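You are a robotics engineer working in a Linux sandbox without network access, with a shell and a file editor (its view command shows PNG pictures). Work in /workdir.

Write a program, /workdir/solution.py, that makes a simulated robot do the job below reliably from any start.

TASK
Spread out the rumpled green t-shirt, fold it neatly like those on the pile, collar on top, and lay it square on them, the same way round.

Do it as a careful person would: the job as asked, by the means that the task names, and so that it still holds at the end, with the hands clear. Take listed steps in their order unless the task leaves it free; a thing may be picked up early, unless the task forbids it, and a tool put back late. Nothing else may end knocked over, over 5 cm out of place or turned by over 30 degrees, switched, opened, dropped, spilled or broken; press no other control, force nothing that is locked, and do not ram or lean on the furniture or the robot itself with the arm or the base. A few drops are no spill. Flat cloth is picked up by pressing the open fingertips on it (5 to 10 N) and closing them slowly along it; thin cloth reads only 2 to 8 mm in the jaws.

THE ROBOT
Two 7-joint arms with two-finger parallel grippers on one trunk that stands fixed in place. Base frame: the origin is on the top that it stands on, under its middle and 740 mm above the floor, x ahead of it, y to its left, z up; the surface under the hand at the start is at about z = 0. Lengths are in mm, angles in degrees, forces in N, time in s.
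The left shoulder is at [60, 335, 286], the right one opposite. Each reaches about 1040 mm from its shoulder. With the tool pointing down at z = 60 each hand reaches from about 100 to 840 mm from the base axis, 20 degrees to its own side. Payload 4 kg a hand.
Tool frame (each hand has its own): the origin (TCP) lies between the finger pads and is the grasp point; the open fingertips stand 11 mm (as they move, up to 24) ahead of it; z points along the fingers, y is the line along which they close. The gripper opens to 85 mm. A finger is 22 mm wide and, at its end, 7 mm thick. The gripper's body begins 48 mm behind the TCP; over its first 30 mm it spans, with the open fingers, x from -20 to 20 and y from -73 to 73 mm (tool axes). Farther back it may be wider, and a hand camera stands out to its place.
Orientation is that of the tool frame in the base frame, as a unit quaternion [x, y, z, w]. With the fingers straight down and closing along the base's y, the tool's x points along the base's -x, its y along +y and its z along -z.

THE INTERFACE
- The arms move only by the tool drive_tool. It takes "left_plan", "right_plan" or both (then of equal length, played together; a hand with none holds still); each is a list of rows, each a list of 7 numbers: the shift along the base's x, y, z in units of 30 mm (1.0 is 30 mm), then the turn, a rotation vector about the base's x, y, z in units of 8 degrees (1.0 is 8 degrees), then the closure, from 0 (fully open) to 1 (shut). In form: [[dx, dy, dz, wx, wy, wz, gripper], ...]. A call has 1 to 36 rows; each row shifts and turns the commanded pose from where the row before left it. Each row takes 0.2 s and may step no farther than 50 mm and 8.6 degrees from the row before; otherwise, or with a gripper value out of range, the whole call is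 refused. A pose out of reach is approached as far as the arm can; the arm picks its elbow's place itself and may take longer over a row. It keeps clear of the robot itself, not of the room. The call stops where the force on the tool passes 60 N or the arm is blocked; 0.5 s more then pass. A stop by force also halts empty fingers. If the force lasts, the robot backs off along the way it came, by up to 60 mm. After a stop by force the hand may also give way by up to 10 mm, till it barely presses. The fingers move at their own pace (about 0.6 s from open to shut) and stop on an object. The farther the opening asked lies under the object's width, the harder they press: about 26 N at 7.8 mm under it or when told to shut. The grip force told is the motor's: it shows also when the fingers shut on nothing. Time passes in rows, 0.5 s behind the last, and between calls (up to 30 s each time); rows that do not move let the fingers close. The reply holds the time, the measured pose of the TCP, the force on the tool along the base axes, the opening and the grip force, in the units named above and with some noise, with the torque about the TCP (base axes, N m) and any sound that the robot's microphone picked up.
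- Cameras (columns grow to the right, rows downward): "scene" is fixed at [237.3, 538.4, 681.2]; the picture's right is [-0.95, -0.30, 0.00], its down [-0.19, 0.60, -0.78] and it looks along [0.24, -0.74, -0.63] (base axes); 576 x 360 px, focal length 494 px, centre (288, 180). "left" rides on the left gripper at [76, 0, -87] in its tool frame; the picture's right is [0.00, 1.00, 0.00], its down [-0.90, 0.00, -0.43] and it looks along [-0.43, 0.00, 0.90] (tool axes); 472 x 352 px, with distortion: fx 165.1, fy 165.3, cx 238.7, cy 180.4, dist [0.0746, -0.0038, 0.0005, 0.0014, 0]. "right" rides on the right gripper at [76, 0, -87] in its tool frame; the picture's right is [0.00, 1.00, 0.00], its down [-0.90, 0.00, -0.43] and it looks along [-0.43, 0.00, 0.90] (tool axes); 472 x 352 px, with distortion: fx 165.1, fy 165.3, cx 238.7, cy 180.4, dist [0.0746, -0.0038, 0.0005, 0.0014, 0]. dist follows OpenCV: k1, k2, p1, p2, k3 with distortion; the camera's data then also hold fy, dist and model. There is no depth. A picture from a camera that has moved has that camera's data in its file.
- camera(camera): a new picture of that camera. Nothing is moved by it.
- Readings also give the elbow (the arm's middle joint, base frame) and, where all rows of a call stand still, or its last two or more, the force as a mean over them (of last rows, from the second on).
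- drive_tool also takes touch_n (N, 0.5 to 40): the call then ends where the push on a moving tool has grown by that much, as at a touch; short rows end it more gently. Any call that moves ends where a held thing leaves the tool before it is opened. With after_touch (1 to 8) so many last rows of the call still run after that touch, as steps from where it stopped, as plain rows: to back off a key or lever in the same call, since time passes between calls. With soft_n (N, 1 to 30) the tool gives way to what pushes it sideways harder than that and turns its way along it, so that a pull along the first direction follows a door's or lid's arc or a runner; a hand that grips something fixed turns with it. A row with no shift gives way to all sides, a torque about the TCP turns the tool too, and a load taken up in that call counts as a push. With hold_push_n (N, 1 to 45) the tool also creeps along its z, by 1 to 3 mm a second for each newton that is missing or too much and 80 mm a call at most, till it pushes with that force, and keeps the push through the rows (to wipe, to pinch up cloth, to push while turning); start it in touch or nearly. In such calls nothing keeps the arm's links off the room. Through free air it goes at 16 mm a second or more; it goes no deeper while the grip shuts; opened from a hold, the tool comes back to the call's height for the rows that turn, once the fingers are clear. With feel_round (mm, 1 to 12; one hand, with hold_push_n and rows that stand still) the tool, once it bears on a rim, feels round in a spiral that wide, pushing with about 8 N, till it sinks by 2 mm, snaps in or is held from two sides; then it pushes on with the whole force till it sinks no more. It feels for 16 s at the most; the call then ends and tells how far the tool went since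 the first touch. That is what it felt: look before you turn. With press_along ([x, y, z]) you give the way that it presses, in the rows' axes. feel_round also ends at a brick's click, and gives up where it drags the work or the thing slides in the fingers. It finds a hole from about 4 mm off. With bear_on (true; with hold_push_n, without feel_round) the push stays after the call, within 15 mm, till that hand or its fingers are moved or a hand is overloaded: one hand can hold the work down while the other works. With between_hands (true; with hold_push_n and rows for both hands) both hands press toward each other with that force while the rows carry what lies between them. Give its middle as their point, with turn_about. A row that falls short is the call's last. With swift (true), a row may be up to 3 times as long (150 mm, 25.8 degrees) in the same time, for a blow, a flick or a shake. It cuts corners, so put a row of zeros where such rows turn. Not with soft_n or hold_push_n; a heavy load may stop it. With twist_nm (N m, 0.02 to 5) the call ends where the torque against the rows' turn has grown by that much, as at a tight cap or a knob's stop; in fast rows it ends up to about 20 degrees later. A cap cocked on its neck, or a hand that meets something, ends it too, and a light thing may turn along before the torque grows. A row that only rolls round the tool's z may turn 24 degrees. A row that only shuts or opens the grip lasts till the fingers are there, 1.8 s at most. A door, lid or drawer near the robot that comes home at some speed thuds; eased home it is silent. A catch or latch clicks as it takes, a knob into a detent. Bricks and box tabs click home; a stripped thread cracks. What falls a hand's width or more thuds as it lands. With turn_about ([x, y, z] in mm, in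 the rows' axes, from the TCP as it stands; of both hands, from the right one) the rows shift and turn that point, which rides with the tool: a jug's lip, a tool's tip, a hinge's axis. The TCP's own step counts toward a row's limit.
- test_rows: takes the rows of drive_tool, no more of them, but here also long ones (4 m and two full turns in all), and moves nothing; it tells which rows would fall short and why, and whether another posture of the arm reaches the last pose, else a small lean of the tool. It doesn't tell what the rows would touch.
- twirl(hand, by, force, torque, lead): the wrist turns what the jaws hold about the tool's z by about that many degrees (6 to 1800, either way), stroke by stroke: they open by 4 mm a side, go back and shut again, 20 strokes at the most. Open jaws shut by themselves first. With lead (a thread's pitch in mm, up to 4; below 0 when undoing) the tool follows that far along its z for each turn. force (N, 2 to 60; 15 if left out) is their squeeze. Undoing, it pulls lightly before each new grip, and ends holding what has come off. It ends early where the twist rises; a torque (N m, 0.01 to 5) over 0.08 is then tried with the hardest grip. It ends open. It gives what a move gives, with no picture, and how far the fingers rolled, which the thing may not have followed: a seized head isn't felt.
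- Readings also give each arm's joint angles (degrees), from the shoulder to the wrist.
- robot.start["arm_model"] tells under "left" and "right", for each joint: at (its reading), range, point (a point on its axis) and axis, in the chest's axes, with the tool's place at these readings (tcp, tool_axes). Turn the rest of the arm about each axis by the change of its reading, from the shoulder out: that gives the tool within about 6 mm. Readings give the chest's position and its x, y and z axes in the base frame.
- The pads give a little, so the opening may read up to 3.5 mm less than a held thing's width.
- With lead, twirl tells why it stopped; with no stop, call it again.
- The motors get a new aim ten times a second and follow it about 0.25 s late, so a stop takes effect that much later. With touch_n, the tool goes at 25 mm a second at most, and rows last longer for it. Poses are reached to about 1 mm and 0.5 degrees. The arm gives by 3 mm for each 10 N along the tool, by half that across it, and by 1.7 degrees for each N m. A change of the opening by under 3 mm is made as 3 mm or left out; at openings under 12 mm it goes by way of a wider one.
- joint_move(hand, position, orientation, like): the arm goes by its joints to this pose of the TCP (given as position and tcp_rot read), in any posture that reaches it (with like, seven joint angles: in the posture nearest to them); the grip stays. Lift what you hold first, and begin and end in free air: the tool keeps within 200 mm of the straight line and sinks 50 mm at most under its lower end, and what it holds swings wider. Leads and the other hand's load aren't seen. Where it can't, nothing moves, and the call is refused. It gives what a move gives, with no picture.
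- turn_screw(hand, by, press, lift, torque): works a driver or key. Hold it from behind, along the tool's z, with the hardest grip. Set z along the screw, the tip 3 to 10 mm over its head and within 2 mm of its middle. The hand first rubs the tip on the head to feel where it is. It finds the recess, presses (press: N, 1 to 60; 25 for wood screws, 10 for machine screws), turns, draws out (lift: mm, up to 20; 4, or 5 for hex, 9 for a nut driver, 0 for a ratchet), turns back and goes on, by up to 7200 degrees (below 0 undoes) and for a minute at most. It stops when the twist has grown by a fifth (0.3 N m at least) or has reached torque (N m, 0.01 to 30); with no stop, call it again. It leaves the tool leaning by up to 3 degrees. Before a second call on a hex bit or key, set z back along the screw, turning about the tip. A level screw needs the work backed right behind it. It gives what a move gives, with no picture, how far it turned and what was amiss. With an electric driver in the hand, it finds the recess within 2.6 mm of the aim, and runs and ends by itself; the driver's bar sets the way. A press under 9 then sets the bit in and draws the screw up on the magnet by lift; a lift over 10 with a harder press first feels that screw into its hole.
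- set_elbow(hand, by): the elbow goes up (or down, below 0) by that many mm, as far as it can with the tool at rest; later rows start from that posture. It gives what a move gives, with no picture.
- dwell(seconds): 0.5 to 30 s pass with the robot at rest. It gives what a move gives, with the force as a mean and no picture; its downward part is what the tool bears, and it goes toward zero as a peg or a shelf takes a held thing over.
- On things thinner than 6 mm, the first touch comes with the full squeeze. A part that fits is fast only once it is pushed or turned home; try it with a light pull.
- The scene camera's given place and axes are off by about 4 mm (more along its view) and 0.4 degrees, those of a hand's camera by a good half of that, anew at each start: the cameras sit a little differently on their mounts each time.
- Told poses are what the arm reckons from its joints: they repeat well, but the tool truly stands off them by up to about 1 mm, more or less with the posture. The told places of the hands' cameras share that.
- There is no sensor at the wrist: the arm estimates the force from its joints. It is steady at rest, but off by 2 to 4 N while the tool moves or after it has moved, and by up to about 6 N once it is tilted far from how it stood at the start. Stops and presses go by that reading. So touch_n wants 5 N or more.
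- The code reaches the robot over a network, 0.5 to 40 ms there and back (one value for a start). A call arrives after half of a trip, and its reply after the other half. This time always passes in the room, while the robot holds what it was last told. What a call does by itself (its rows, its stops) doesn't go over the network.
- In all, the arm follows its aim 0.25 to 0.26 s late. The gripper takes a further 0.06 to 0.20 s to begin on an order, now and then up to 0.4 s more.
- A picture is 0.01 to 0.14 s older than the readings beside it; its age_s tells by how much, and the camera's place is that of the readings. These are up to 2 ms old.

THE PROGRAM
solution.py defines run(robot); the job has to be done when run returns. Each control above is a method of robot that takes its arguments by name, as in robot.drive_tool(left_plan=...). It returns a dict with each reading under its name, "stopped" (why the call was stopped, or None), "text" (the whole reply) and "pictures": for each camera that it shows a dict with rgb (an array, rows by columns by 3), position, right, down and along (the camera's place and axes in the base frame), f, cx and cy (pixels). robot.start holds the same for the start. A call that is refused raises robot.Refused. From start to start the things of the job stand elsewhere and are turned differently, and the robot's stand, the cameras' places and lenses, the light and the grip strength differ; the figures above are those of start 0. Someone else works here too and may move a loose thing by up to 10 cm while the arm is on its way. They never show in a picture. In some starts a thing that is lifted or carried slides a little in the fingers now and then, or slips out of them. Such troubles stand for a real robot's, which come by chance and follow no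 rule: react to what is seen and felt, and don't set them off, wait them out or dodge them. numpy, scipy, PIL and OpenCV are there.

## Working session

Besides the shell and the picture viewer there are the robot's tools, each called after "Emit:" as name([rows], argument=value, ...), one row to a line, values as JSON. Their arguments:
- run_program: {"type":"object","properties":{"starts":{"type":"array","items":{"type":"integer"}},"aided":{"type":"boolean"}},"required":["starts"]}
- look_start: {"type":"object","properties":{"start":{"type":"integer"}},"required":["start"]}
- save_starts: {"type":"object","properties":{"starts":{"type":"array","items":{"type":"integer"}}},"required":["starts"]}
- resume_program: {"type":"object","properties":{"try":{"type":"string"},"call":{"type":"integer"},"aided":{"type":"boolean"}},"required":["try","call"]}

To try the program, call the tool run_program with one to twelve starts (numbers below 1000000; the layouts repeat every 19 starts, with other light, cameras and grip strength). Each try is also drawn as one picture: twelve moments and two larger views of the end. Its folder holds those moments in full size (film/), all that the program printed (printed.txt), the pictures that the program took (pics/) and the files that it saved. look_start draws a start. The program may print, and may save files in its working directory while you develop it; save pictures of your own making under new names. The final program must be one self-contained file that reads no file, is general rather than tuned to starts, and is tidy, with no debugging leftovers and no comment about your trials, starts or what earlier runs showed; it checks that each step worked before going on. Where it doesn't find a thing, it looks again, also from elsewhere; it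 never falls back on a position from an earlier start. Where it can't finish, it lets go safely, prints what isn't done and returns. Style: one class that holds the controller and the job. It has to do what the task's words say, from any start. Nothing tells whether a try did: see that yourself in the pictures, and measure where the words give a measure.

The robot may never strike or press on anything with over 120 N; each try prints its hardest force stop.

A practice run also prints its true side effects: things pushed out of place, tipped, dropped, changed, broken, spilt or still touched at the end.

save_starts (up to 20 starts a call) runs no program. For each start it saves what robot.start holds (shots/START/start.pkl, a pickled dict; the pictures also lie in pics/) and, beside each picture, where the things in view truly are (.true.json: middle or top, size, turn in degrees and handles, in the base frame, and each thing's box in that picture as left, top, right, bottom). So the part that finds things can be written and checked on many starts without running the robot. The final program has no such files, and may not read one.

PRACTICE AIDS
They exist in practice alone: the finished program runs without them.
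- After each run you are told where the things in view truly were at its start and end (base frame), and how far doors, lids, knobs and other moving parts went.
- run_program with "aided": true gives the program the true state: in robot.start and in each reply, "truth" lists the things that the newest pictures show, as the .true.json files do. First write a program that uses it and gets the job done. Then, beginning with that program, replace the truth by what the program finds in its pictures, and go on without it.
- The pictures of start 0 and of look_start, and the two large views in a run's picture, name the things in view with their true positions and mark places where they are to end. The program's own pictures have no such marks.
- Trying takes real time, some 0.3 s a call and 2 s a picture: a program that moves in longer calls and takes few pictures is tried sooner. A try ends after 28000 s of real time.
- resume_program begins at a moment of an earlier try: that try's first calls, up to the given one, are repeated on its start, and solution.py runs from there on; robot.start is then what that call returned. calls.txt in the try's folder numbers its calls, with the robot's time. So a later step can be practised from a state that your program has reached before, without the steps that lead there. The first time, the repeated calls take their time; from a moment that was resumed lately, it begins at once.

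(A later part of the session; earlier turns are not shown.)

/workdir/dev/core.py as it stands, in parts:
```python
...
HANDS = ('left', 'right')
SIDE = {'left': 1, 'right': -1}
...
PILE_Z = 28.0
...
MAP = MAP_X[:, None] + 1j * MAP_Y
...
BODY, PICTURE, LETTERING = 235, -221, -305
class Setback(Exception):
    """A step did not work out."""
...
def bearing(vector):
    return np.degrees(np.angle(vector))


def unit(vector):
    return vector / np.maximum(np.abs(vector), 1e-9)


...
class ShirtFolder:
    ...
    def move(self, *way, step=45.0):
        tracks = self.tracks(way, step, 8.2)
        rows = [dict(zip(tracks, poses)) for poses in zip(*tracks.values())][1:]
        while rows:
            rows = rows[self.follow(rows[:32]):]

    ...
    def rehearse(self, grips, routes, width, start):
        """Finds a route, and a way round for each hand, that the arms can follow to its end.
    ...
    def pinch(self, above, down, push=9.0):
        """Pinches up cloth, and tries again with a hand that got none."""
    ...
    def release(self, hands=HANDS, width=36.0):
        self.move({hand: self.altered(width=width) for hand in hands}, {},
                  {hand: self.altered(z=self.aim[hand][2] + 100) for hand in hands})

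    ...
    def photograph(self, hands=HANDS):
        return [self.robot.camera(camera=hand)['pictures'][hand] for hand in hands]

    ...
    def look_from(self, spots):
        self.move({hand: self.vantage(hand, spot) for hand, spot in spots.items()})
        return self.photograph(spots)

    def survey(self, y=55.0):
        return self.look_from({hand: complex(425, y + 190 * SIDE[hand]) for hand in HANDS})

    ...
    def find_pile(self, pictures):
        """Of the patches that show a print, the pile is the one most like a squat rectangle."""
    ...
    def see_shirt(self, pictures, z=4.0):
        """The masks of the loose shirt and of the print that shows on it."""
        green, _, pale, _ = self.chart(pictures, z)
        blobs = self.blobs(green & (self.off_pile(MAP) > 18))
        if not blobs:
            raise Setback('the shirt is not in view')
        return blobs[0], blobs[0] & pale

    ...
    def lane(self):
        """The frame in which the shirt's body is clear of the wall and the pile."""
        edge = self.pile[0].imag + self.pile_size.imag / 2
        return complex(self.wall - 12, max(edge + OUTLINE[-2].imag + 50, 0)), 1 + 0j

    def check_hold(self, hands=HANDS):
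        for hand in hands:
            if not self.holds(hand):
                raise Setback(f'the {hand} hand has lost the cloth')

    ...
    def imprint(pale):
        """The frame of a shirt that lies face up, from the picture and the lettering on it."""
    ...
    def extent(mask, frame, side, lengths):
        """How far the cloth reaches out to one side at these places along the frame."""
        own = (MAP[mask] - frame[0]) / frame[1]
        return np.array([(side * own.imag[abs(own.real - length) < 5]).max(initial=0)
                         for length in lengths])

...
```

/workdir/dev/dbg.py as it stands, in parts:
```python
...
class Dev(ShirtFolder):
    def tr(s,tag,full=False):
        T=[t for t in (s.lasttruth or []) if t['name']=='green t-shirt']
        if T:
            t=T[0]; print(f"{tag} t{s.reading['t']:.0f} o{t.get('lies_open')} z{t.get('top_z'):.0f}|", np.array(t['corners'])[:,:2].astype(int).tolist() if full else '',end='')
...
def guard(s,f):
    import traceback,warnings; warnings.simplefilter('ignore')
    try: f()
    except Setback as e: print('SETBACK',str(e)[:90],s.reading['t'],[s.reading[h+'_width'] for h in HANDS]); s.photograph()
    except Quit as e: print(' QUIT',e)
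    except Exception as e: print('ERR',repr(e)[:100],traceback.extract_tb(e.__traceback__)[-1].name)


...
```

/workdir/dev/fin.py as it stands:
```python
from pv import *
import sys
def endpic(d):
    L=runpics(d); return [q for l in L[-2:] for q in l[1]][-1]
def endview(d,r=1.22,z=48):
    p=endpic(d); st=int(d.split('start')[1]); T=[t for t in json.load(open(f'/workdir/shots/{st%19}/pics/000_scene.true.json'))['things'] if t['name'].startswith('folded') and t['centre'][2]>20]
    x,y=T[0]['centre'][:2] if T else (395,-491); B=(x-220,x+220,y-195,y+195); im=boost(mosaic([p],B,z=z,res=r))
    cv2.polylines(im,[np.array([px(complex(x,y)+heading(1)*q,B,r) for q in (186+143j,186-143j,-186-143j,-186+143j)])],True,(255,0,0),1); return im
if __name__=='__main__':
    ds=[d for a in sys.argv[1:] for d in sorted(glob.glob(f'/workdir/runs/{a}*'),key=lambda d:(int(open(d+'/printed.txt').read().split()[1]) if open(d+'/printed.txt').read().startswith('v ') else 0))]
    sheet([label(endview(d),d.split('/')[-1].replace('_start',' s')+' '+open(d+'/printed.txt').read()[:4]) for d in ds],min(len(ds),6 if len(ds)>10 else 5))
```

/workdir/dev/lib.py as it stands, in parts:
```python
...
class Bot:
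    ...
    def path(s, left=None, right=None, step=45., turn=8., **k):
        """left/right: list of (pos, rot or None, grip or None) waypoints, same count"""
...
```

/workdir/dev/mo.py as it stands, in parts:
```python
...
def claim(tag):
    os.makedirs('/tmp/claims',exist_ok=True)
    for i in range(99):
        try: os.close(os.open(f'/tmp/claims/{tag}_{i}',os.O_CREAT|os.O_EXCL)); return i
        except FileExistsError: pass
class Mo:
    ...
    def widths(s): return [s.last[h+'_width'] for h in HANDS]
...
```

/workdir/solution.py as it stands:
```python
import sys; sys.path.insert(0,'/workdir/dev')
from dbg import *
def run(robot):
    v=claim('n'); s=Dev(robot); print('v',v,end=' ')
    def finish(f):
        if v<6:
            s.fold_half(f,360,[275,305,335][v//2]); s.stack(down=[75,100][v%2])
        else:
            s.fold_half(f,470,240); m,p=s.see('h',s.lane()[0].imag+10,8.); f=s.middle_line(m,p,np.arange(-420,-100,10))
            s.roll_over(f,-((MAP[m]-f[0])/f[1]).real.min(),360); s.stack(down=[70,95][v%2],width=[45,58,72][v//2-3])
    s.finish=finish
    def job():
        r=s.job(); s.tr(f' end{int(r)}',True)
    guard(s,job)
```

View /workdir/dev/a.png

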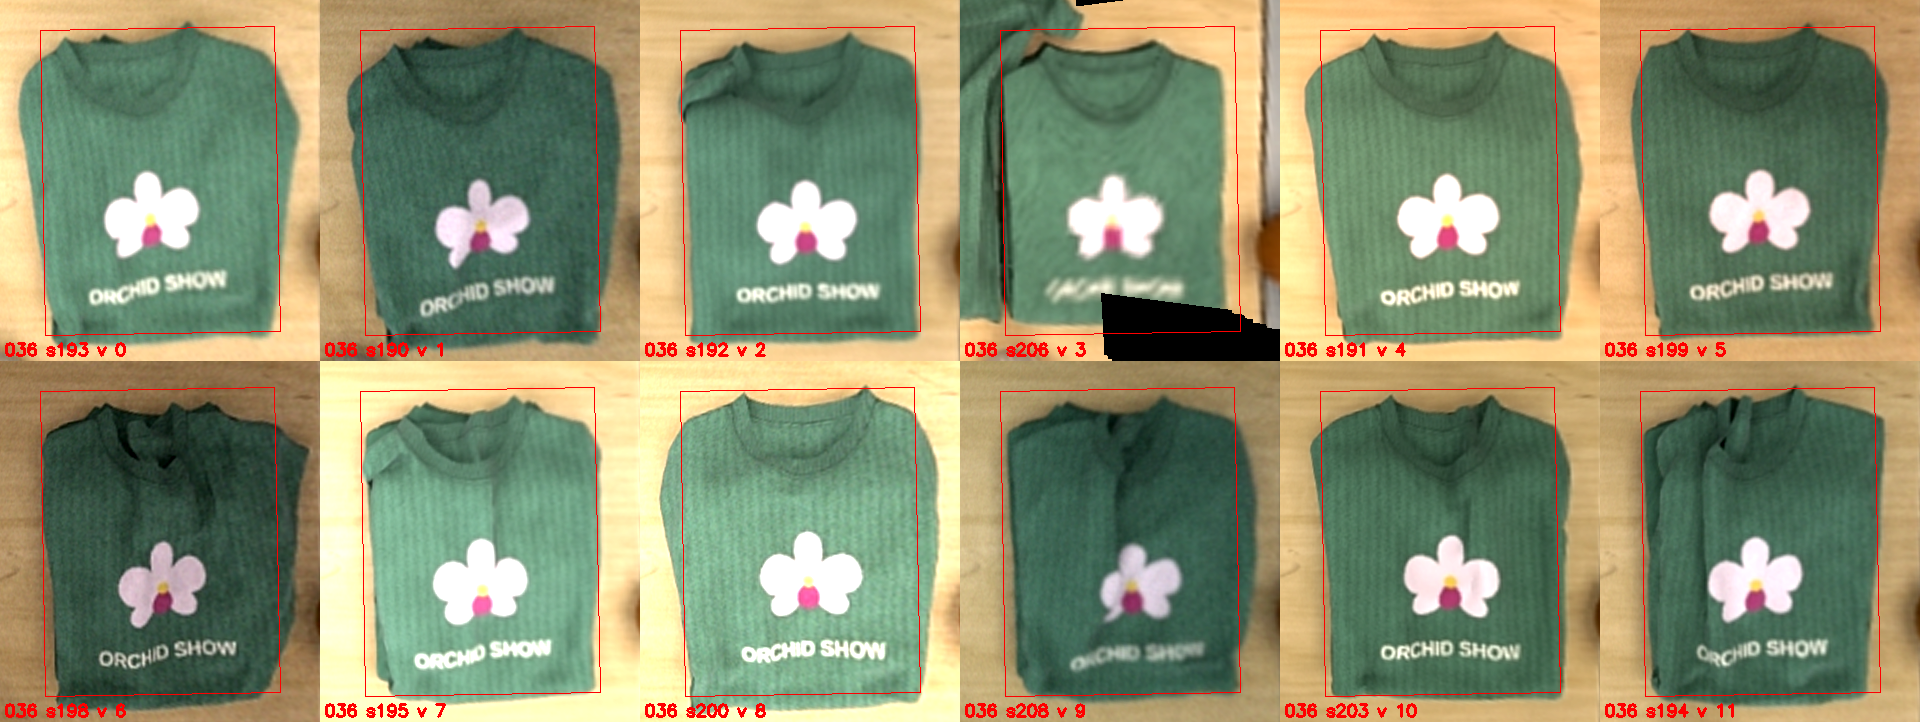

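```bash
cd /workdir/dev; diff core_037.py core.py | head -190; which gcc cc g++ clang tcc; python -c "import numba" ; python -c "import mujoco"; grep -n "def claim" -A12 mo.py
```

```text
673,676c673,676
<     widths = (131, 125)
<     rise = 228
<     inward = 203
<     extra = 18
---
>     widths = (136, 132)
>     rise = 222
>     inward = 197
>     extra = 15
705,714c705,706
<     across = 85
<     sw = 55
<     slant = 42
< 
<     def stack(self):
<         """Lifts the strip by its middle and lays it on the pile, the lower half under."""
<         pictures = self.look_from({'left': complex(425, self.lane()[0].imag + 80),
<                                    'right': complex(425, self.pile[0].imag)})
<         self.find_pile(pictures)
<         mask, pale = self.see_shirt(pictures, 10.0)
---
>     def middle_line(self, mask, pale, lengths):
>         """The frame of a shirt with folded sides, running midway between them."""
718,720d709
<         centre, toward = self.pile
<         size = self.pile_size.real + 12
<         lengths = np.arange(-480, -100, 10)
723,746c712,772
<         fold = frame[0] + frame[1] * complex(-size, offset - slope * size)
<         axis = frame[1] * unit(complex(1, slope))
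<         turn, high = bearing(toward / axis), PILE_Z + size + 60
<         far = centre + toward * (size / 2 + 14)
<         stops = ((fold + axis * 70, 120, 0), (fold + axis * 210, 310, 0),
<                  (complex(far.real, fold.imag), high, 0), (far, high, 0),
<                  (far - toward * 10, high - 30, 0), (centre + toward * 6, PILE_Z + 32 + size / 2, 0.7),
<                  (centre - toward * (size / 2 - 16), PILE_Z + 48, 1))
<         leans = {'left': 1j * self.slant, 'right': -8j}
<         for across in (self.across, 100, 115):
<             grips = {hand: (fold + 1j * axis * side * across, 1j * axis, leans[hand])
<                      for hand, side in SIDE.items()}
<             routes = [[{hand: (spot + 1j * toward * side * (across + 4), z, turn,
<                                leans[hand] + back * part * (side > 0))
<                         for hand, side in SIDE.items()} for spot, z, part in stops]
<                       for back in (0, 15, 30, 42)]
<             try:
<                 way = self.rehearse(grips, routes, self.sw, 36)
<                 break
<             except Setback:
<                 if across == 115:
<                     raise
<         self.pinch(*way[:2])
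<         self.move(*way[2:6], {}, {}, {}, {}, step=35)
---
>         return frame[0] + frame[1] * 1j * offset, frame[1] * unit(complex(1, slope))
> 
>     def abreast(self, middle, axis, across, z, turn=0, leans=(12j, -12j)):
>         """A stop for both hands, either side of a middle."""
>         return {hand: (middle + 1j * axis * SIDE[hand] * across, z, turn, lean)
>                 for hand, lean in zip(HANDS, leans)}
> 
>     def take_across(self, middle, axis, across, routes, width, leans=(12j, -12j), start=36, push=9):
>         grips = {hand: (middle + 1j * axis * SIDE[hand] * across, 1j * axis, lean)
>                  for hand, lean in zip(HANDS, leans)}
>         way = self.rehearse(grips, routes, width, start)
>         self.pinch(*way[:2], push)
>         return way[2:]
> 
>     def fold_half(self, frame, length, rise, across=106):
>         """Lifts the strip by a line across it, so that its end hangs, and lays it back."""
>         origin, axis = frame
>         fold = origin - axis * length
>         route = [self.abreast(fold + axis * ahead, axis, across + 4, z) for ahead, z in (
>             (15, 65), (rise - 25, 26 + rise), (35, 80), (-6, 44))]
>         way = self.take_across(fold, axis, across, [route], 48)
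>         self.move(*way[:2], {}, {}, *way[2:], step=30)
>         self.check_hold()
>         self.release()
> 
>     def roll_over(self, frame, length, size, down=75, across=106):
>         origin, axis = frame
>         grip = origin - axis * down
>         up, last = length - down, size - down
>         back = up + (up - last)
>         route = [self.abreast(grip - axis * ahead, axis, across + 4, z) for ahead, z in (
>             (15, 65), (up - 30, 10 + up), (back, 15 + last), (back - 0.55 * last, 30 + 0.5 * last),
>             (back - last, 46))]
>         way = self.take_across(grip, axis, across, [route], 44)
>         self.move(*way, step=30)
>         self.check_hold()
>         self.release()
> 
>     def stack(self, down=80, width=55, across=108, push=10):
>         """Lifts the folded shirt by its shoulders and lays it on the pile."""
>         pictures = self.look_from({'left': complex(425, self.lane()[0].imag + 80),
>                                    'right': complex(425, self.pile[0].imag)})
>         self.find_pile(pictures)
>         mask, pale = self.see_shirt(pictures, 16.0)
>         origin, axis = self.middle_line(mask, pale, np.arange(-320, -100, 10))
>         cells = (MAP[mask] - origin) / axis
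>         size = -np.percentile(cells.real, 1)
>         self.note({0: 'half'}, (origin, axis), mask)
>         centre, toward = self.pile
>         turn, hang = bearing(toward / axis), size - down
>         grip, near = origin - axis * down, centre + toward * (4 - size / 2)
>         high = PILE_Z + hang + 65
>         stops = ((grip - axis * 20, 75), (grip - axis * hang * 0.75, 26 + hang * 0.85),
>                  (grip - axis * hang * 0.9, high), (near - toward * 15, high),
>                  (near - toward * 15, high - 45), (near + toward * hang * 0.52, PILE_Z + 40 + hang / 2),
>                  (near + toward * (hang - 6), PILE_Z + 54))
>         leans = (35j, -8j)
>         routes = [[self.abreast(spot, toward, across + 4, z, turn, (leans[0] + back, leans[1]))
>                    for spot, z in stops] for back in (0, 15, 30)]
>         way = self.take_across(grip, axis, across, routes, width, leans, 42, push)
>         self.move(*way[:4], {}, {}, {}, step=30)
748c774
<         self.move(*way[6:], step=30)
---
>         self.move(*way[4:], step=30)
750c776
<         self.release(width=30)
---
>         self.release(width=34)
802c828
<                     self.stack()
---
>                     self.finish(self.middle_line(mask, pale, np.arange(-480, -100, 10)))
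809c835
<     def note(self, states, frame):
---
>     def note(self, states, frame, mask=None):
8:def claim(tag):
9-    os.makedirs('/tmp/claims',exist_ok=True)
10-    for i in range(99):
11-        try: os.close(os.open(f'/tmp/claims/{tag}_{i}',os.O_CREAT|os.O_EXCL)); return i
12-        except FileExistsError: pass
13-class Mo:
14-    def __init__(s,robot,wall=695.):
15-        s.r=robot; s.last=robot.start; s.n=0; s.wall=wall; s.log=[]; s.q={}; s.t0=time.time()
16-        for h in HANDS:
17-            s.q[h]=np.array([0,0,0,0,0,0,robot.start[h+'_width'] if robot.start[h+'_width']>10 else 0.]); s.q[h][5]=0; s.sync(h,True)
18-    def sync(s,h,first=False):
19-        R=Rot.from_quat(s.last[h+'_tcp_rot']); up=-R.apply([0,0,1]); t=np.degrees(np.arccos(np.clip(up[2],-1,1)))
20-        lean=t*up[:2]/max(np.linalg.norm(up[:2]),1e-9); yaw=az(-(attitude(lean,0)*DOWN.inv()).inv().apply(R.apply([1,0,0]))[:2])which: no gcc in (/usr/local/sbin:/usr/local/bin:/usr/sbin:/usr/bin:/sbin:/bin)
which: no cc in (/usr/local/sbin:/usr/local/bin:/usr/sbin:/usr/bin:/sbin:/bin)
which: no g++ in (/usr/local/sbin:/usr/local/bin:/usr/sbin:/usr/bin:/sbin:/bin)
which: no clang in (/usr/local/sbin:/usr/local/bin:/usr/sbin:/usr/bin:/sbin:/bin)
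which: no tcc in (/usr/local/sbin:/usr/local/bin:/usr/sbin:/usr/bin:/sbin:/bin)
Traceback (most recent call last):
  File "<string>", line 1, in <module>
    import numba
ModuleNotFoundError: No module named 'numba'
```

```bash
cd /workdir/dev; python fin.py 037; for d in ../runs/037_start*; do tail -c 150 $d/printed.txt | tr '\n' ' '; echo; done | head -3
```

```text
 t91 o0.73 z36| f682+19j -2 p 7.6 6.4 ff t115 o0.53 z40| f678+23j 1 p 8.0 7.6 end1 t154 o0.3 z84| [[484, -362], [162, -364], [168, -640], [499, -642]]
 t93 o0.75 z31| f735+21j -0 p 5.6 6.8 ff t117 o0.58 z32| f731+4j -1 p 6.4 8.0 end1 t149 o0.3 z88| [[530, -381], [222, -350], [218, -652], [544, -639]]
t94 o0.73 z42| f736+34j 1 p 6.1 6.5 ff t121 o0.57 z29| f725+16j 0 p 4.1 6.8 end0 t154 o0.31 z102| [[513, -295], [217, -394], [220, -645], [542, -635]]
```

View /workdir/dev/a.png

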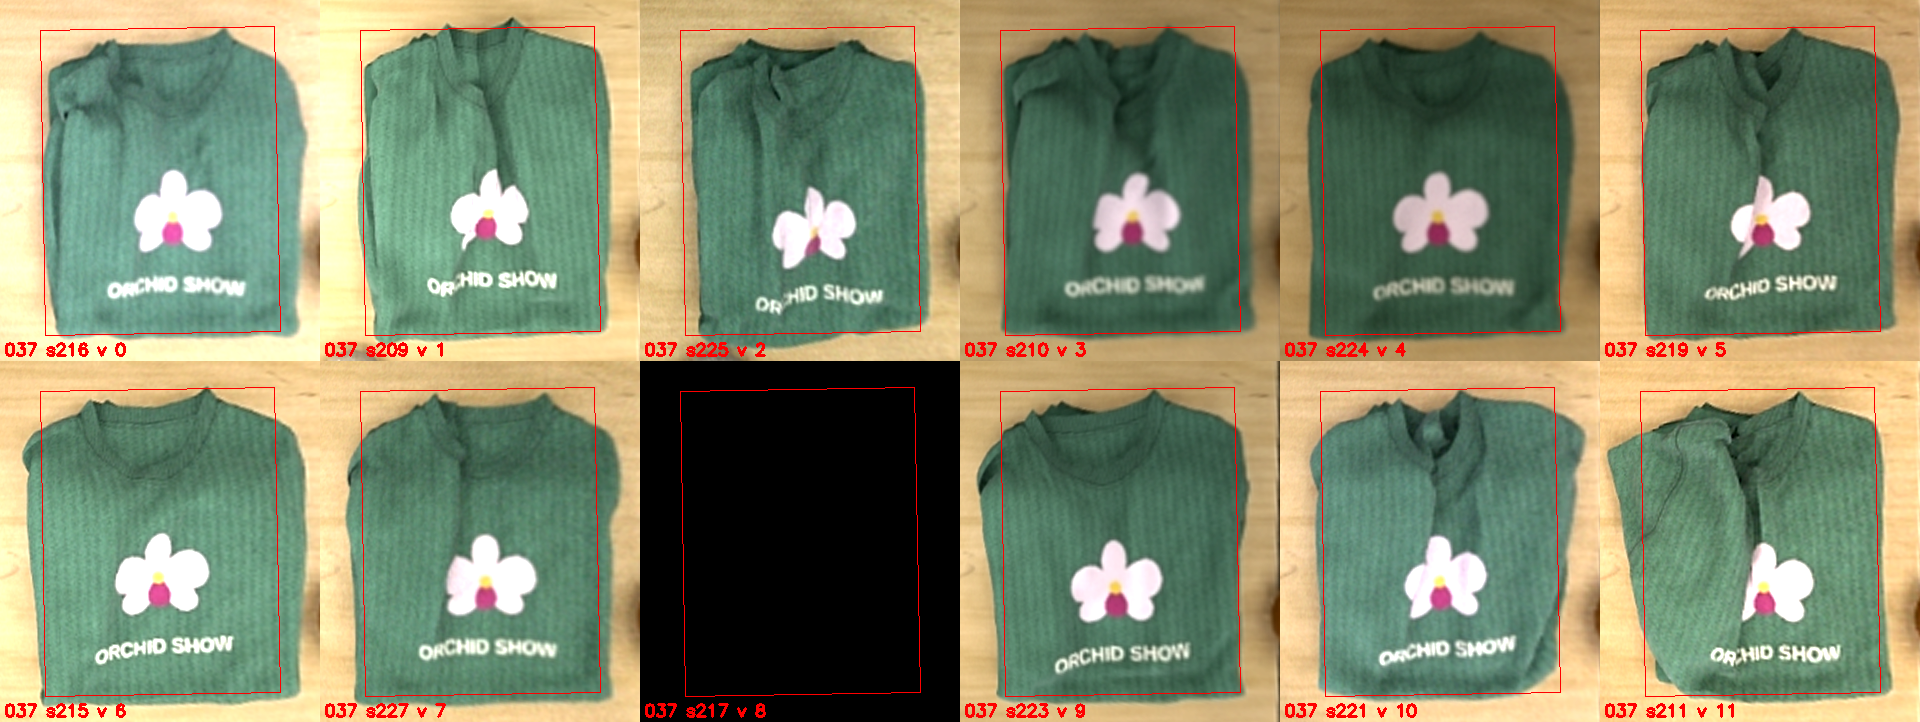

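```bash
cd /workdir/dev; cp core.py core_038.py; cp core_037.py core.py
cat > exp_o.py <<'E'
import sys; sys.path.insert(0,'/workdir/dev')
from dbg import *
class X(Dev):
    beta=0; slack=-4; spush=9; shots=True
    def tuck(self,mask,frame,side,crease,reach,down=62,near_x=125,extra=15,low=False):
        origin, axis = frame
        far, near = ('left', 'right') if side > 0 else ('right', 'left')
        cells = (MAP[mask] - origin) / axis
        top = cells.real[abs(side * cells.imag - crease - 16) < 4].max()
        hem = cells.real[abs(side * cells.imag - crease) < 20].min()
        own = {far: complex(min(top - 16, -down, self.wall - 60 - origin.real), side * crease),
               near: complex(max(hem + 35, near_x - origin.real), side * crease)}
        pull = {far: 0.033 * (own[far] - own[near]), near: 0.033 * (own[near] - own[far])}
        wishes = {far: -10 * axis, near: 10 * axis}
        def at(inward, z, out, taut, lean):
            return {hand: (origin + axis * (own[hand] + taut * pull[hand] - 1j * side * inward),
                           z, 0, wishes[hand] + 1j * (side * out + SIDE[hand] * lean)) for hand in HANDS}
        if low: stops=((5,55,0,.3),(reach-12,26+reach+8,0,1),(reach-12,26+reach-22,5,1),(22,58,18,1),(-extra,40,25,1))
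        else: stops=((10, 60, 0, 0.2), (reach-34, 17 + reach, 0, 1), (35, 76, 15, 1),(-extra, 38, 25, 1))
        way = self.rehearse({hand: (origin + axis * own[hand], axis, wishes[hand]) for hand in HANDS},
                            [[at(*stop, lean) for stop in stops] for lean in (0, 15, 30)], 40, 33+3*low)
        self.pinch(*way[:2],9+low)
        self.move(*way[2:4], {}, {}, *way[4:], step=20 if low else 30)
        self.check_hold()
        self.release()
    two=None
    def fold_under(self,mask,frame,side):
        c=self.widths[0]
        if self.two:
            m1,down,reach=self.two
            for nx in (150,190,230):
                try: self.tuck(mask,frame,side,m1,368-m1,near_x=nx); break
                except Setback as e:
                    if 'route' not in str(e) or nx==230: raise
            mask,pale=self.see_shirt(self.survey(self.lane()[0].imag+10))
            f=self.imprint(pale); 
            if f: frame=(f[0]+f[1]*PICTURE-frame[1]*PICTURE,frame[1])
            print(' e',self.extent(mask,frame,side,(-130,-250,-370,-560)).astype(int),end='')
            self.tuck(mask,frame,side,c,reach or m1+5-c,down,low=True)
        else: self.tuck(mask,frame,side,c,368-c)
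        self.folded.add(side)
    def stack(self):
        pictures = self.look_from({'left': complex(425, self.lane()[0].imag + 80),'right': complex(425, self.pile[0].imag)})
        self.find_pile(pictures)
        mask, pale = self.see_shirt(pictures, 10.0)
        frame = self.imprint(pale)
        if not frame: raise Setback('the print does not show')
        centre, toward = self.pile
        size = self.pile_size.real + 12
        lengths = np.arange(-480, -100, 10)
        l,r=self.extent(mask, frame, 1, lengths),self.extent(mask, frame, -1, lengths)
        print(' W',(l+r)[[-1,-12,11]].astype(int),end='')
        slope, offset = np.polyfit(lengths, (l-r)/2, 1)
        fold = frame[0] + frame[1] * complex(-size, offset - slope * size)
        axis = frame[1] * unit(complex(1, slope))
        turn, high = bearing(toward / axis), PILE_Z + size + 60
        far = centre + toward * (size / 2 + 14)
        stops = ((fold + axis * 70, 120, 0,.6), (fold + axis * 210, 310, 0,1),
                 (complex(far.real, fold.imag), high, 0,1), (far, high, 0,1),
                 (far - toward * 10, high - 30, 0,1), (centre + toward * 6, PILE_Z + 32 + size / 2, 0.7,.7),
                 (centre - toward * (size / 2 - 16), PILE_Z + 48, 1,0))
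        leans = {'left': 1j * self.slant, 'right': -8j}
        for across in (self.across, self.across+8, 100, 115):
            grips = {hand: (fold + 1j * axis * side * across, 1j * axis, leans[hand]) for hand, side in SIDE.items()}
            routes = [[{hand: (spot + 1j * toward * side * (across + 4-(4+self.slack)*tw), z, turn-side*self.beta*tw,
                               leans[hand] + back * part * (side > 0))
                        for hand, side in SIDE.items()} for spot, z, part,tw in stops]
                      for back in (0, 15, 30, 42)]
            try:
                way = self.rehearse(grips, routes, self.sw, 36); break
            except Setback:
                if across == 115: raise
        print(' a',across,end='')
        self.pinch(*way[:2],self.spush)
        self.move(*way[2:5],{},{},step=35)
        if self.shots: self.robot.camera(camera='scene')
        self.move(way[5], {}, {}, {}, step=35)
        self.check_hold()
        if self.shots: self.photograph()
        self.move(*way[6:], step=30)
        self.check_hold()
        self.release(width=30)
def run(robot):
    v=claim('o'); s=X(robot); print('v',v,end=' ')
    s.slant=45
    if v<7:
        m1,down,reach,s.across=[(195,62,0,95),(195,125,0,95),(195,125,0,108),(207,125,0,88),(185,135,0,105),(200,160,0,92),(200,125,115,92)][v]
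        s.two=(m1,down,reach); s.widths=(134,134); s.spush=10
    else:
        c,s.across,s.beta,s.slack=[(137,62,30,4),(137,62,50,8),(140,70,30,4),(137,55,35,6),(143,72,20,0)][v-7]; s.widths=(c,c)
    def job():
        r=s.job(); s.tr(f' end{int(r)}',True)
    guard(s,job)
E
cat > /tmp/dry.py <<'E'
import sys; sys.path.insert(0,'/workdir/dev')
from exp_o import *
class D(Dry,X):
    shots=False
def run(robot):
    s=D(robot); v=claim('dryo')
    T=[t for t in robot.start['truth'] if t['name'].startswith('folded') and t['centre'][2]>20][0]
    s.pile=(complex(*T['centre'][:2]),1+0j); s.pile_size=355+283j; s.wall=T['centre'][0]+350
    o,a=s.lane(); own=(MAP-o)/a
    mask=(abs(own.imag)<235)&(own.real>-655)&(own.real<-abs(own.imag)*.32)
    for side in (1,-1):
        for nx in (150,190):
            try: s.tuck(mask,(o,a),side,205,163,near_x=nx); break
            except Setback: print('NO',side,nx)
        s.tuck(mask,(o,a),side,134,70,125,low=True)
    mask&=abs(own.imag)<140
    s.look_from=lambda *a:None; s.find_pile=lambda p:None; s.see_shirt=lambda *a:(mask,None); s.imprint=lambda p:(o,a)
    for s.across,s.beta,s.slack in ((62,50,8),(55,35,6)):
        s.slant=45; s.stack()
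E
cp /tmp/dry.py ../solution.py
```

```text
(no output)
```

Emit:
run_program(starts=[0,4], aided=true)

```text
start 0: the program ran to its end; ended at 0 s after 6 calls; force stops 0; side effects: none; picture: runs/039_start0/film.png
truly, at the start (base frame, mm): green t-shirt middle [368.0, 57.0, 9.0], its own corners (two of the hem, then the upper outer ends) [[257.0, -39.0, 10.0], [419.0, -54.0, 38.0], [339.0, -225.0, 1.0], [268.0, 67.0, 7.0]], the middle of its top edge [598.0, 60.0, 2.0], 39% lying open; folded green t-shirt middle [345.0, -491.0, 29.0], turned -89.0 degrees; folded green t-shirt middle [363.0, -498.0, 9.0], turned -91.0 degrees
truly, at the end (base frame, mm): green t-shirt middle [368.0, 57.0, 9.0], its own corners (two of the hem, then the upper outer ends) [[257.0, -39.0, 10.0], [419.0, -54.0, 38.0], [339.0, -225.0, 1.0], [268.0, 67.0, 7.0]], the middle of its top edge [598.0, 60.0, 2.0], 39% lying open; folded green t-shirt middle [345.0, -491.0, 29.0], turned -89.0 degrees; folded green t-shirt middle [363.0, -498.0, 9.0], turned -91.0 degrees
ok [0, -180]; ok [0, -180]; ok [180, 0]; ok [180, 0];  W [276 276 276]ok [90, -90];  a 62 W [276 276 276]ok [90, -90];  a 55

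start 4: the program crashed; ended at 1 s after 38 calls; force stops 0; side effects: none; picture: runs/039_start4/film.png
truly, at the start (base frame, mm): green t-shirt middle [353.0, 100.0, 9.0], its own corners (two of the hem, then the upper outer ends) [[284.0, -29.0, 10.0], [441.0, 16.0, 38.0], [427.0, -173.0, 1.0], [257.0, 73.0, 7.0]], the middle of its top edge [567.0, 186.0, 2.0], 39% lying open; folded green t-shirt middle [395.0, -391.0, 29.0], turned -89.0 degrees; folded green t-shirt middle [413.0, -398.0, 9.0], turned -91.0 degrees
truly, at the end (base frame, mm): green t-shirt middle [353.0, 100.0, 9.0], its own corners (two of the hem, then the upper outer ends) [[284.0, -29.0, 10.0], [441.0, 16.0, 38.0], [427.0, -173.0, 1.0], [257.0, 73.0, 7.0]], the middle of its top edge [567.0, 186.0, 2.0], 39% lying open; folded green t-shirt middle [395.0, -391.0, 29.0], turned -89.0 degrees; folded green t-shirt middle [413.0, -398.0, 9.0], turned -91.0 degrees
ok [0, -180]; ok [0, -180]; BAD l-5joint 1 [150,-166,118,10,0,180] BAD l-5joint 1 [150,-166,118,10,0,180] BAD l-5joint 1 [150,-166,118,10,0,180] BAD l-5joint 1 [150,-166,118,10,0,180] BAD l-5joint 1 [150,-166,118,10,0,180] BAD l-5joint 1 [150,-166,118,10,0,180] BAD l-5joint 1 [150,-166,118,10,0,0] BAD l-5joint 1 [150,-166,118,10,0,0] BAD l-5joint 1 [150,-166,118,10,0,0] BAD l-5joint 1 [150,-166,118,10,0,0] BAD l-5joint 1 [150,-166,118,10,0,0] BAD l-5joint 1 [150,-166,118,10,0,0] NO -1 150
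BAD l-5joint 1 [190,-166,118,10,0,180] BAD l-5joint 1 [190,-166,118,10,0,180] BAD l-5joint 1 [190,-166,118,10,0,180] BAD l-5joint 1 [190,-166,118,10,0,180] BAD l-5joint 1 [190,-166,118,10,0,180] BAD l-5joint 1 [190,-166,118,10,0,180] BAD l-5joint 1 [190,-166,118,10,0,0] BAD l-5joint 1 [190,-166,118,10,0,0] BAD l-5joint 1 [190,-166,118,10,0,0] BAD l-5joint 1 [190,-166,118,10,0,0] BAD l-5joint 1 [190,-166,118,10,0,0] BAD l-5joint 1 [190,-166,118,10,0,0] NO -1 190
BAD l-6joint 1 [125,-95,121,10,0,180] BAD l-6joint 1 [125,-95,121,10,0,180] BAD l-6joint 1 [125,-95,121,10,0,180] BAD l-6joint 1 [125,-95,121,10,0,180] BAD l-6joint 1 [125,-95,121,10,0,180] BAD l-6joint 1 [125,-95,121,10,0,180] BAD l-6joint 1 [125,-95,121,10,0,0] BAD l-6joint 1 [125,-95,121,10,0,0] BAD l-6joint 1 [125,-95,121,10,0,0] BAD l-6joint 1 [125,-95,121,10,0,0] BAD l-6joint 1 [125,-95,121,10,0,0] BAD l-6joint 1 [125,-95,121,10,0,0] Traceback (most recent call last):
  File "<frozen runpy>", line 203, in _run_module_as_main
  File "<frozen runpy>", line 88, in _run_code
  File "solution.py", line 15, in run
    s.tuck(mask,(o,a),side,134,70,125,low=True)
    ~~~~~~^^^^^^^^^^^^^^^^^^^^^^^^^^^^^^^^^^^^^
  File "/workdir/dev/exp_o.py", line 20, in tuck
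    way = self.rehearse({hand: (origin + axis * own[hand], axis, wishes[hand]) for hand in HANDS},
                        [[at(*stop, lean) for stop in stops] for lean in (0, 15, 30)], 40, 33+3*low)
  File "/workdir/dev/core.py", line 246, in rehearse
    raise Setback('the arms cannot follow the route')
core.Setback: the arms cannot follow the route
```

```bash
cd /workdir; cp dev/exp_o.py solution.py
```

```text
(no output)
```

Emit:
run_program(starts=[247,248,249,250,253,254,255,257,259,260,261,262], aided=true)

```text
start 247: the program ran to its end; ended at 187 s after 93 calls; force stops 0; side effects: none; picture: runs/040_start247/film.png
truly, at the start (base frame, mm): green t-shirt middle [368.0, 57.0, 9.0], its own corners (two of the hem, then the upper outer ends) [[257.0, -39.0, 10.0], [419.0, -54.0, 38.0], [339.0, -225.0, 1.0], [268.0, 67.0, 7.0]], the middle of its top edge [598.0, 60.0, 2.0], 39% lying open; folded green t-shirt middle [345.0, -491.0, 29.0], turned -89.0 degrees; folded green t-shirt middle [363.0, -498.0, 9.0], turned -91.0 degrees
truly, at the end (base frame, mm): green t-shirt middle [306.0, -505.0, 57.0], its own corners (two of the hem, then the upper outer ends) [[395.0, -412.0, 48.0], [398.0, -527.0, 66.0], [431.0, -592.0, 48.0], [377.0, -392.0, 65.0]], the middle of its top edge [474.0, -463.0, 41.0], 28% lying open; folded green t-shirt middle [345.0, -491.0, 29.0], turned -89.0 degrees; folded green t-shirt middle [363.0, -498.0, 9.0], turned -91.0 degrees
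v 6  uu t6 o0.39 z62|  p 4.0 3.2 st275>464  so t47 o0.81 z34| f689+6j 1 p 2.4 oo t66 o0.9 z31| f693+11j 1 p 2.8 3.2 e [211 195 196 198] p 3.6 3.6 fo t105 o0.71 z34| f682+47j 0 p 3.2 3.2 e [206 200 197 200] p 4.0 7.6 ff t150 o0.52 z38| f685+8j -1 W [280 284 284] a 92 p 4.8 7.2 end0 t187 o0.28 z90| [[451, -382], [151, -367], [164, -644], [474, -647]]

start 248: the program ran to its end; ended at 150 s after 74 calls; force stops 0; side effects: none; picture: runs/040_start248/film.png
truly, at the start (base frame, mm): green t-shirt middle [357.0, -19.0, 9.0], its own corners (two of the hem, then the upper outer ends) [[294.0, -151.0, 10.0], [449.0, -99.0, 38.0], [445.0, -288.0, 1.0], [262.0, -50.0, 7.0]], the middle of its top edge [566.0, 78.0, 2.0], 39% lying open; folded green t-shirt middle [395.0, -491.0, 29.0], turned -89.0 degrees; folded green t-shirt middle [413.0, -498.0, 9.0], turned -91.0 degrees
truly, at the end (base frame, mm): green t-shirt middle [386.0, -487.0, 52.0], its own corners (two of the hem, then the upper outer ends) [[463.0, -357.0, 43.0], [428.0, -599.0, 50.0], [504.0, -572.0, 43.0], [495.0, -410.0, 40.0]], the middle of its top edge [601.0, -463.0, 25.0], 35% lying open; folded green t-shirt middle [395.0, -491.0, 29.0], turned -89.0 degrees; folded green t-shirt middle [413.0, -498.0, 9.0], turned -91.0 degrees
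v 11  uu t5 o0.39 z62|  p 8.4 7.2 st275>463  so t45 o0.81 z45| f683-36j 0 p 6.8 oo t66 o0.85 z33| f695-38j -1 p 8.0 8.8 fo t90 o0.7 z33| f703-4j 4 p 7.6 8.4 ff t116 o0.62 z33| f705-14j 3 W [296 304 310] a 72 p 3.2 4.4 end0 t150 o0.35 z90| [[528, -294], [220, -388], [237, -664], [540, -643]]

start 249: the program ran to its end; ended at 81 s after 46 calls; force stops 0; side effects: show tee is still touched; picture: runs/040_start249/film.png
truly, at the start (base frame, mm): green t-shirt middle [388.0, 4.0, 9.0], its own corners (two of the hem, then the upper outer ends) [[342.0, -135.0, 10.0], [489.0, -65.0, 38.0], [507.0, -253.0, 1.0], [298.0, -38.0, 7.0]], the middle of its top edge [585.0, 124.0, 2.0], 39% lying open; folded green t-shirt middle [395.0, -491.0, 29.0], turned -89.0 degrees; folded green t-shirt middle [413.0, -498.0, 9.0], turned -91.0 degrees
truly, at the end (base frame, mm): green t-shirt middle [420.0, 13.0, 7.0], its own corners (two of the hem, then the upper outer ends) [[84.0, 191.0, 38.0], [87.0, -198.0, 2.0], [564.0, -313.0, 1.0], [524.0, 324.0, 12.0]], the middle of its top edge [722.0, 26.0, 2.0], 86% lying open
v 0  uu t6 o0.39 z62|  p 6.5 8.0 st271>463  so t49 o0.85 z36| f737-1j 0 p 2.8 oo t66 o0.9 z27| f743+5j -0 p 7.2 7.2[]
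 SB: stopped in row 4 (left hand): the held thing left the tool; the commanded pose is now the  80.7 [0.0, 3.2] QUIT

start 250: the program ran to its end; ended at 152 s after 76 calls; force stops 0; side effects: none; picture: runs/040_start250/film.png
truly, at the start (base frame, mm): green t-shirt middle [306.0, -22.0, 9.0], its own corners (two of the hem, then the upper outer ends) [[229.0, -146.0, 10.0], [388.0, -112.0, 38.0], [363.0, -299.0, 1.0], [209.0, -42.0, 7.0]], the middle of its top edge [525.0, 50.0, 2.0], 39% lying open; folded green t-shirt middle [345.0, -541.0, 29.0], turned -89.0 degrees; folded green t-shirt middle [363.0, -548.0, 9.0], turned -91.0 degrees
truly, at the end (base frame, mm): green t-shirt middle [336.0, -549.0, 55.0], its own corners (two of the hem, then the upper outer ends) [[464.0, -459.0, 56.0], [438.0, -601.0, 47.0], [418.0, -564.0, 44.0], [511.0, -405.0, 37.0]], the middle of its top edge [455.0, -547.0, 49.0], 29% lying open; folded green t-shirt middle [345.0, -541.0, 29.0], turned -89.0 degrees; folded green t-shirt middle [363.0, -548.0, 9.0], turned -91.0 degrees
v 10  uu t6 o0.39 z63|  p 6.1 7.1 st279>463  so t48 o0.82 z35| f689+17j 1 p 2.3 oo t65 o0.9 z30| f701+32j 0 p 6.3 3.1 fo t90 o0.71 z40| f682+14j -3 p 6.7 6.1 ff t115 o0.54 z38| f682+20j -1 W [322 296 282] a 55 p 3.6 4.0 end0 t152 o0.29 z95| [[498, -381], [175, -459], [174, -691], [479, -689]]

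start 253: the program ran to its end; ended at 200 s after 93 calls; force stops 0; side effects: none; picture: runs/040_start253/film.png
truly, at the start (base frame, mm): green t-shirt middle [377.0, 4.0, 9.0], its own corners (two of the hem, then the upper outer ends) [[340.0, -137.0, 10.0], [483.0, -58.0, 38.0], [513.0, -244.0, 1.0], [290.0, -44.0, 7.0]], the middle of its top edge [566.0, 137.0, 2.0], 39% lying open; folded green t-shirt middle [395.0, -491.0, 29.0], turned -89.0 degrees; folded green t-shirt middle [413.0, -498.0, 9.0], turned -91.0 degrees
truly, at the end (base frame, mm): green t-shirt middle [379.0, -496.0, 47.0], its own corners (two of the hem, then the upper outer ends) [[434.0, -396.0, 41.0], [484.0, -641.0, 42.0], [489.0, -560.0, 45.0], [501.0, -335.0, 25.0]], the middle of its top edge [563.0, -501.0, 44.0], 36% lying open
v 1  uu t5 o0.39 z62|  p 3.1 7.2 st282>463  so t45 o0.87 z31| f733-2j -1 p 2.4 oo t63 o0.92 z32| f734+0j -1 p 6.8 3.6 e [204 195 194 194] p 7.2 6.0 fo t116 o0.74 z37| f732+41j 0 p 6.0 2.9 e [196 192 196 196] p 6.8 7.6 ff t165 o0.6 z38| f723-7j -1 W [328 312 294] a 95 p 3.1 6.8 end0 t200 o0.36 z77| [[476, -284], [229, -363], [218, -662], [550, -657]]

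start 254: the program ran to its end; ended at 164 s after 74 calls; force stops 0; side effects: show tee is still touched; picture: runs/040_start254/film.png
truly, at the start (base frame, mm): green t-shirt middle [379.0, 38.0, 9.0], its own corners (two of the hem, then the upper outer ends) [[282.0, -72.0, 10.0], [445.0, -65.0, 38.0], [388.0, -245.0, 1.0], [279.0, 34.0, 7.0]], the middle of its top edge [607.0, 72.0, 2.0], 39% lying open; folded green t-shirt middle [395.0, -491.0, 29.0], turned -89.0 degrees
truly, at the end (base frame, mm): green t-shirt middle [401.0, -16.0, 10.0], its own corners (two of the hem, then the upper outer ends) [[40.0, 82.0, 2.0], [96.0, -138.0, 2.0], [636.0, -133.0, 28.0], [514.0, 71.0, 2.0]], the middle of its top edge [710.0, 19.0, 2.0], 57% lying open
v 2  uu t6 o0.39 z62|  p 4.3 5.9 st283>464  so t46 o0.82 z46| f675-34j 0 p 4.3 oo t63 o0.85 z36| f682-35j -0 p 4.0 5.2 e [208 197 199 202] p 5.9 4.0 fo t115 o0.69 z38| f694-2j -2 p 5.6 6.5 e [202 197 199 211] p 5.2 7.2 uu t164 o0.57 z42| f687+16j 13 QUIT untidy

start 255: the program ran to its end; ended at 202 s after 91 calls; force stops 0; side effects: none; picture: runs/040_start255/film.png
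truly, at the start (base frame, mm): green t-shirt middle [356.0, 41.0, 9.0], its own corners (two of the hem, then the upper outer ends) [[294.0, -92.0, 10.0], [449.0, -38.0, 38.0], [446.0, -227.0, 1.0], [261.0, 9.0, 7.0]], the middle of its top edge [564.0, 140.0, 2.0], 39% lying open; folded green t-shirt middle [395.0, -491.0, 29.0], turned -89.0 degrees; folded green t-shirt middle [413.0, -498.0, 9.0], turned -91.0 degrees
truly, at the end (base frame, mm): green t-shirt middle [372.0, -509.0, 53.0], its own corners (two of the hem, then the upper outer ends) [[476.0, -403.0, 42.0], [483.0, -596.0, 45.0], [488.0, -603.0, 62.0], [472.0, -454.0, 46.0]], the middle of its top edge [553.0, -500.0, 43.0], 31% lying open; folded green t-shirt middle [395.0, -491.0, 29.0], turned -89.0 degrees; folded green t-shirt middle [413.0, -498.0, 9.0], turned -91.0 degrees
v 3  uu t5 o0.39 z63|  p 5.5 4.8 st280>465  so t46 o0.85 z29| f743+8j 1 p 2.5 oo t65 o0.92 z34| f742+8j 1 p 4.4 5.5 e [209 212 215 221] p 5.5 4.8 fo t115 o0.73 z54| f749+44j -0 p 4.4 3.2 e [208 198 195 204] p 6.1 6.5 ff t165 o0.56 z41| f731-9j -2 W [324 298 300] a 88 p 8.0 4.0 end0 t202 o0.31 z90| [[501, -364], [213, -349], [214, -643], [548, -639]]

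start 257: the program ran to its end; ended at 148 s after 73 calls; force stops 0; side effects: none; picture: runs/040_start257/film.png
truly, at the start (base frame, mm): green t-shirt middle [402.0, 8.0, 9.0], its own corners (two of the hem, then the upper outer ends) [[371.0, -136.0, 10.0], [510.0, -50.0, 38.0], [548.0, -235.0, 1.0], [317.0, -44.0, 7.0]], the middle of its top edge [585.0, 148.0, 2.0], 39% lying open; folded green t-shirt middle [395.0, -491.0, 29.0], turned -89.0 degrees; folded green t-shirt middle [413.0, -498.0, 9.0], turned -91.0 degrees
truly, at the end (base frame, mm): green t-shirt middle [370.0, -481.0, 57.0], its own corners (two of the hem, then the upper outer ends) [[449.0, -368.0, 45.0], [435.0, -553.0, 47.0], [471.0, -529.0, 42.0], [477.0, -426.0, 42.0]], the middle of its top edge [573.0, -474.0, 41.0], 31% lying open; folded green t-shirt middle [395.0, -491.0, 29.0], turned -89.0 degrees; folded green t-shirt middle [413.0, -498.0, 9.0], turned -91.0 degrees
v 9  uu t6 o0.39 z62|  p 3.5 5.9 st277>465  so t48 o0.84 z37| f730+5j 0 p 3.2 oo t70 o0.9 z36| f741+11j -1 p 3.2 6.5 fo t96 o0.74 z39| f745+29j -1 p 2.7 3.5 ff t116 o0.56 z33| f740+2j -3 W [308 280 288] a 70 p 6.5 4.3 end1 t148 o0.31 z98| [[491, -332], [222, -339], [218, -632], [538, -618]]

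start 259: the program ran to its end; ended at 197 s after 94 calls; force stops 0; side effects: none; picture: runs/040_start259/film.png
truly, at the start (base frame, mm): green t-shirt middle [434.0, 36.0, 9.0], its own corners (two of the hem, then the upper outer ends) [[335.0, -73.0, 10.0], [499.0, -68.0, 38.0], [440.0, -248.0, 1.0], [335.0, 33.0, 7.0]], the middle of its top edge [663.0, 67.0, 2.0], 39% lying open; folded green t-shirt middle [395.0, -491.0, 29.0], turned -89.0 degrees; folded green t-shirt middle [413.0, -498.0, 9.0], turned -91.0 degrees
truly, at the end (base frame, mm): green t-shirt middle [369.0, -496.0, 48.0], its own corners (two of the hem, then the upper outer ends) [[468.0, -341.0, 17.0], [455.0, -630.0, 43.0], [490.0, -605.0, 41.0], [458.0, -392.0, 44.0]], the middle of its top edge [569.0, -489.0, 41.0], 36% lying open
truly, parts that move: plant carton left wall turns from 90 (shut) to 0 (open) degrees: 2 at the start, 2 to 2 on the way, 2 at the end
v 4  uu t5 o0.39 z62|  p 6.0 8.0 st270>463  so t46 o0.85 z35| f738-3j -1 p 4.3 oo t69 o0.92 z31| f738-4j -1 p 5.6 6.0 e [180 179 179 186] p 7.1 6.4 fo t115 o0.72 z39| f727+18j -3 p 6.0 3.2 e [179 177 178 177] p 6.0 7.6 ff t163 o0.57 z38| f712-23j -3 W [330 312 300] a 105 p 7.6 4.3 end0 t197 o0.36 z79| [[516, -321], [213, -337], [213, -644], [510, -686]]

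start 260: the program ran to its end; ended at 159 s after 74 calls; force stops 0; side effects: none; picture: runs/040_start260/film.png
truly, at the start (base frame, mm): green t-shirt middle [342.0, 33.0, 9.0], its own corners (two of the hem, then the upper outer ends) [[320.0, -112.0, 10.0], [453.0, -18.0, 38.0], [504.0, -200.0, 1.0], [260.0, -25.0, 7.0]], the middle of its top edge [515.0, 185.0, 2.0], 39% lying open; folded green t-shirt middle [395.0, -491.0, 29.0], turned -89.0 degrees; folded green t-shirt middle [413.0, -498.0, 9.0], turned -91.0 degrees
truly, at the end (base frame, mm): green t-shirt middle [383.0, -508.0, 55.0], its own corners (two of the hem, then the upper outer ends) [[473.0, -450.0, 51.0], [514.0, -595.0, 40.0], [536.0, -581.0, 40.0], [453.0, -500.0, 56.0]], the middle of its top edge [549.0, -513.0, 41.0], 30% lying open; folded green t-shirt middle [395.0, -491.0, 29.0], turned -89.0 degrees; folded green t-shirt middle [413.0, -498.0, 9.0], turned -91.0 degrees
v 7  uu t6 o0.39 z62|  p 7.3 7.3 st281>467  so t48 o0.83 z32| f737+19j 2 p 5.3 oo t70 o0.9 z40| f743+33j 3 p 6.9 6.9 fo t96 o0.74 z43| f742+44j 3 p 7.9 7.3 ff t124 o0.57 z30| f732+16j 1 W [292 279 282] a 62 p 5.0 4.0 end0 t159 o0.3 z85| [[531, -367], [218, -359], [247, -627], [519, -668]]

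start 261: the program ran to its end; ended at 203 s after 91 calls; force stops 0; side effects: none; picture: runs/040_start261/film.png
truly, at the start (base frame, mm): green t-shirt middle [380.0, 16.0, 9.0], its own corners (two of the hem, then the upper outer ends) [[311.0, -113.0, 10.0], [468.0, -68.0, 38.0], [455.0, -257.0, 1.0], [284.0, -11.0, 7.0]], the middle of its top edge [594.0, 102.0, 2.0], 39% lying open; folded green t-shirt middle [395.0, -491.0, 29.0], turned -89.0 degrees; folded green t-shirt middle [413.0, -498.0, 9.0], turned -91.0 degrees
truly, at the end (base frame, mm): green t-shirt middle [378.0, -508.0, 49.0], its own corners (two of the hem, then the upper outer ends) [[433.0, -310.0, 9.0], [435.0, -639.0, 37.0], [505.0, -661.0, 26.0], [443.0, -379.0, 59.0]], the middle of its top edge [606.0, -501.0, 23.0], 37% lying open; folded green t-shirt middle [395.0, -491.0, 29.0], turned -89.0 degrees; folded green t-shirt middle [413.0, -498.0, 9.0], turned -91.0 degrees
truly, parts that move: plant carton left wall turns from 90 (shut) to 0 (open) degrees: 2 at the start, 2 to 2 on the way, 2 at the end
v 5  uu t6 o0.39 z62|  p 8.3 6.5 st290>466  so t47 o0.81 z53| f679-17j 3 p 6.0 oo t68 o0.84 z35| f683-16j 3 p 7.3 6.8 e [211 208 196 202] p 8.1 2.9 fo t119 o0.69 z37| f697+15j 1 p 6.8 6.5 e [211 190 198 198] p 7.3 7.3 ff t167 o0.57 z49| f691-26j -0 W [336 299 278] a 92 p 7.5 6.5 end0 t203 o0.37 z90| [[214, -359], [215, -652], [525, -684], [579, -411]]

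start 262: the program ran to its end; ended at 160 s after 74 calls; force stops 0; side effects: none; picture: runs/040_start262/film.png
truly, at the start (base frame, mm): green t-shirt middle [364.0, -3.0, 9.0], its own corners (two of the hem, then the upper outer ends) [[315.0, -141.0, 10.0], [463.0, -74.0, 38.0], [478.0, -262.0, 1.0], [273.0, -44.0, 7.0]], the middle of its top edge [563.0, 113.0, 2.0], 39% lying open; folded green t-shirt middle [395.0, -491.0, 29.0], turned -89.0 degrees; folded green t-shirt middle [413.0, -498.0, 9.0], turned -91.0 degrees
truly, at the end (base frame, mm): green t-shirt middle [379.0, -497.0, 52.0], its own corners (two of the hem, then the upper outer ends) [[506.0, -424.0, 58.0], [497.0, -558.0, 49.0], [467.0, -479.0, 59.0], [482.0, -482.0, 54.0]], the middle of its top edge [567.0, -494.0, 48.0], 30% lying open
v 8  uu t6 o0.39 z62|  p 3.2 6.8 st283>464  so t49 o0.86 z32| f741-1j -1 p 4.7 oo t71 o0.91 z32| f742+16j 0 p 6.5 6.5 fo t97 o0.75 z38| f726+16j -1 p 6.1 4.7 ff t123 o0.56 z37| f720-1j -1 W [290 288 282] a 62 p 8.6 8.3 end1 t160 o0.3 z81| [[518, -340], [217, -361], [229, -645], [548, -645]]
```

```bash
cd /workdir/dev; python fin.py 040
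```

```text
(no output)
```

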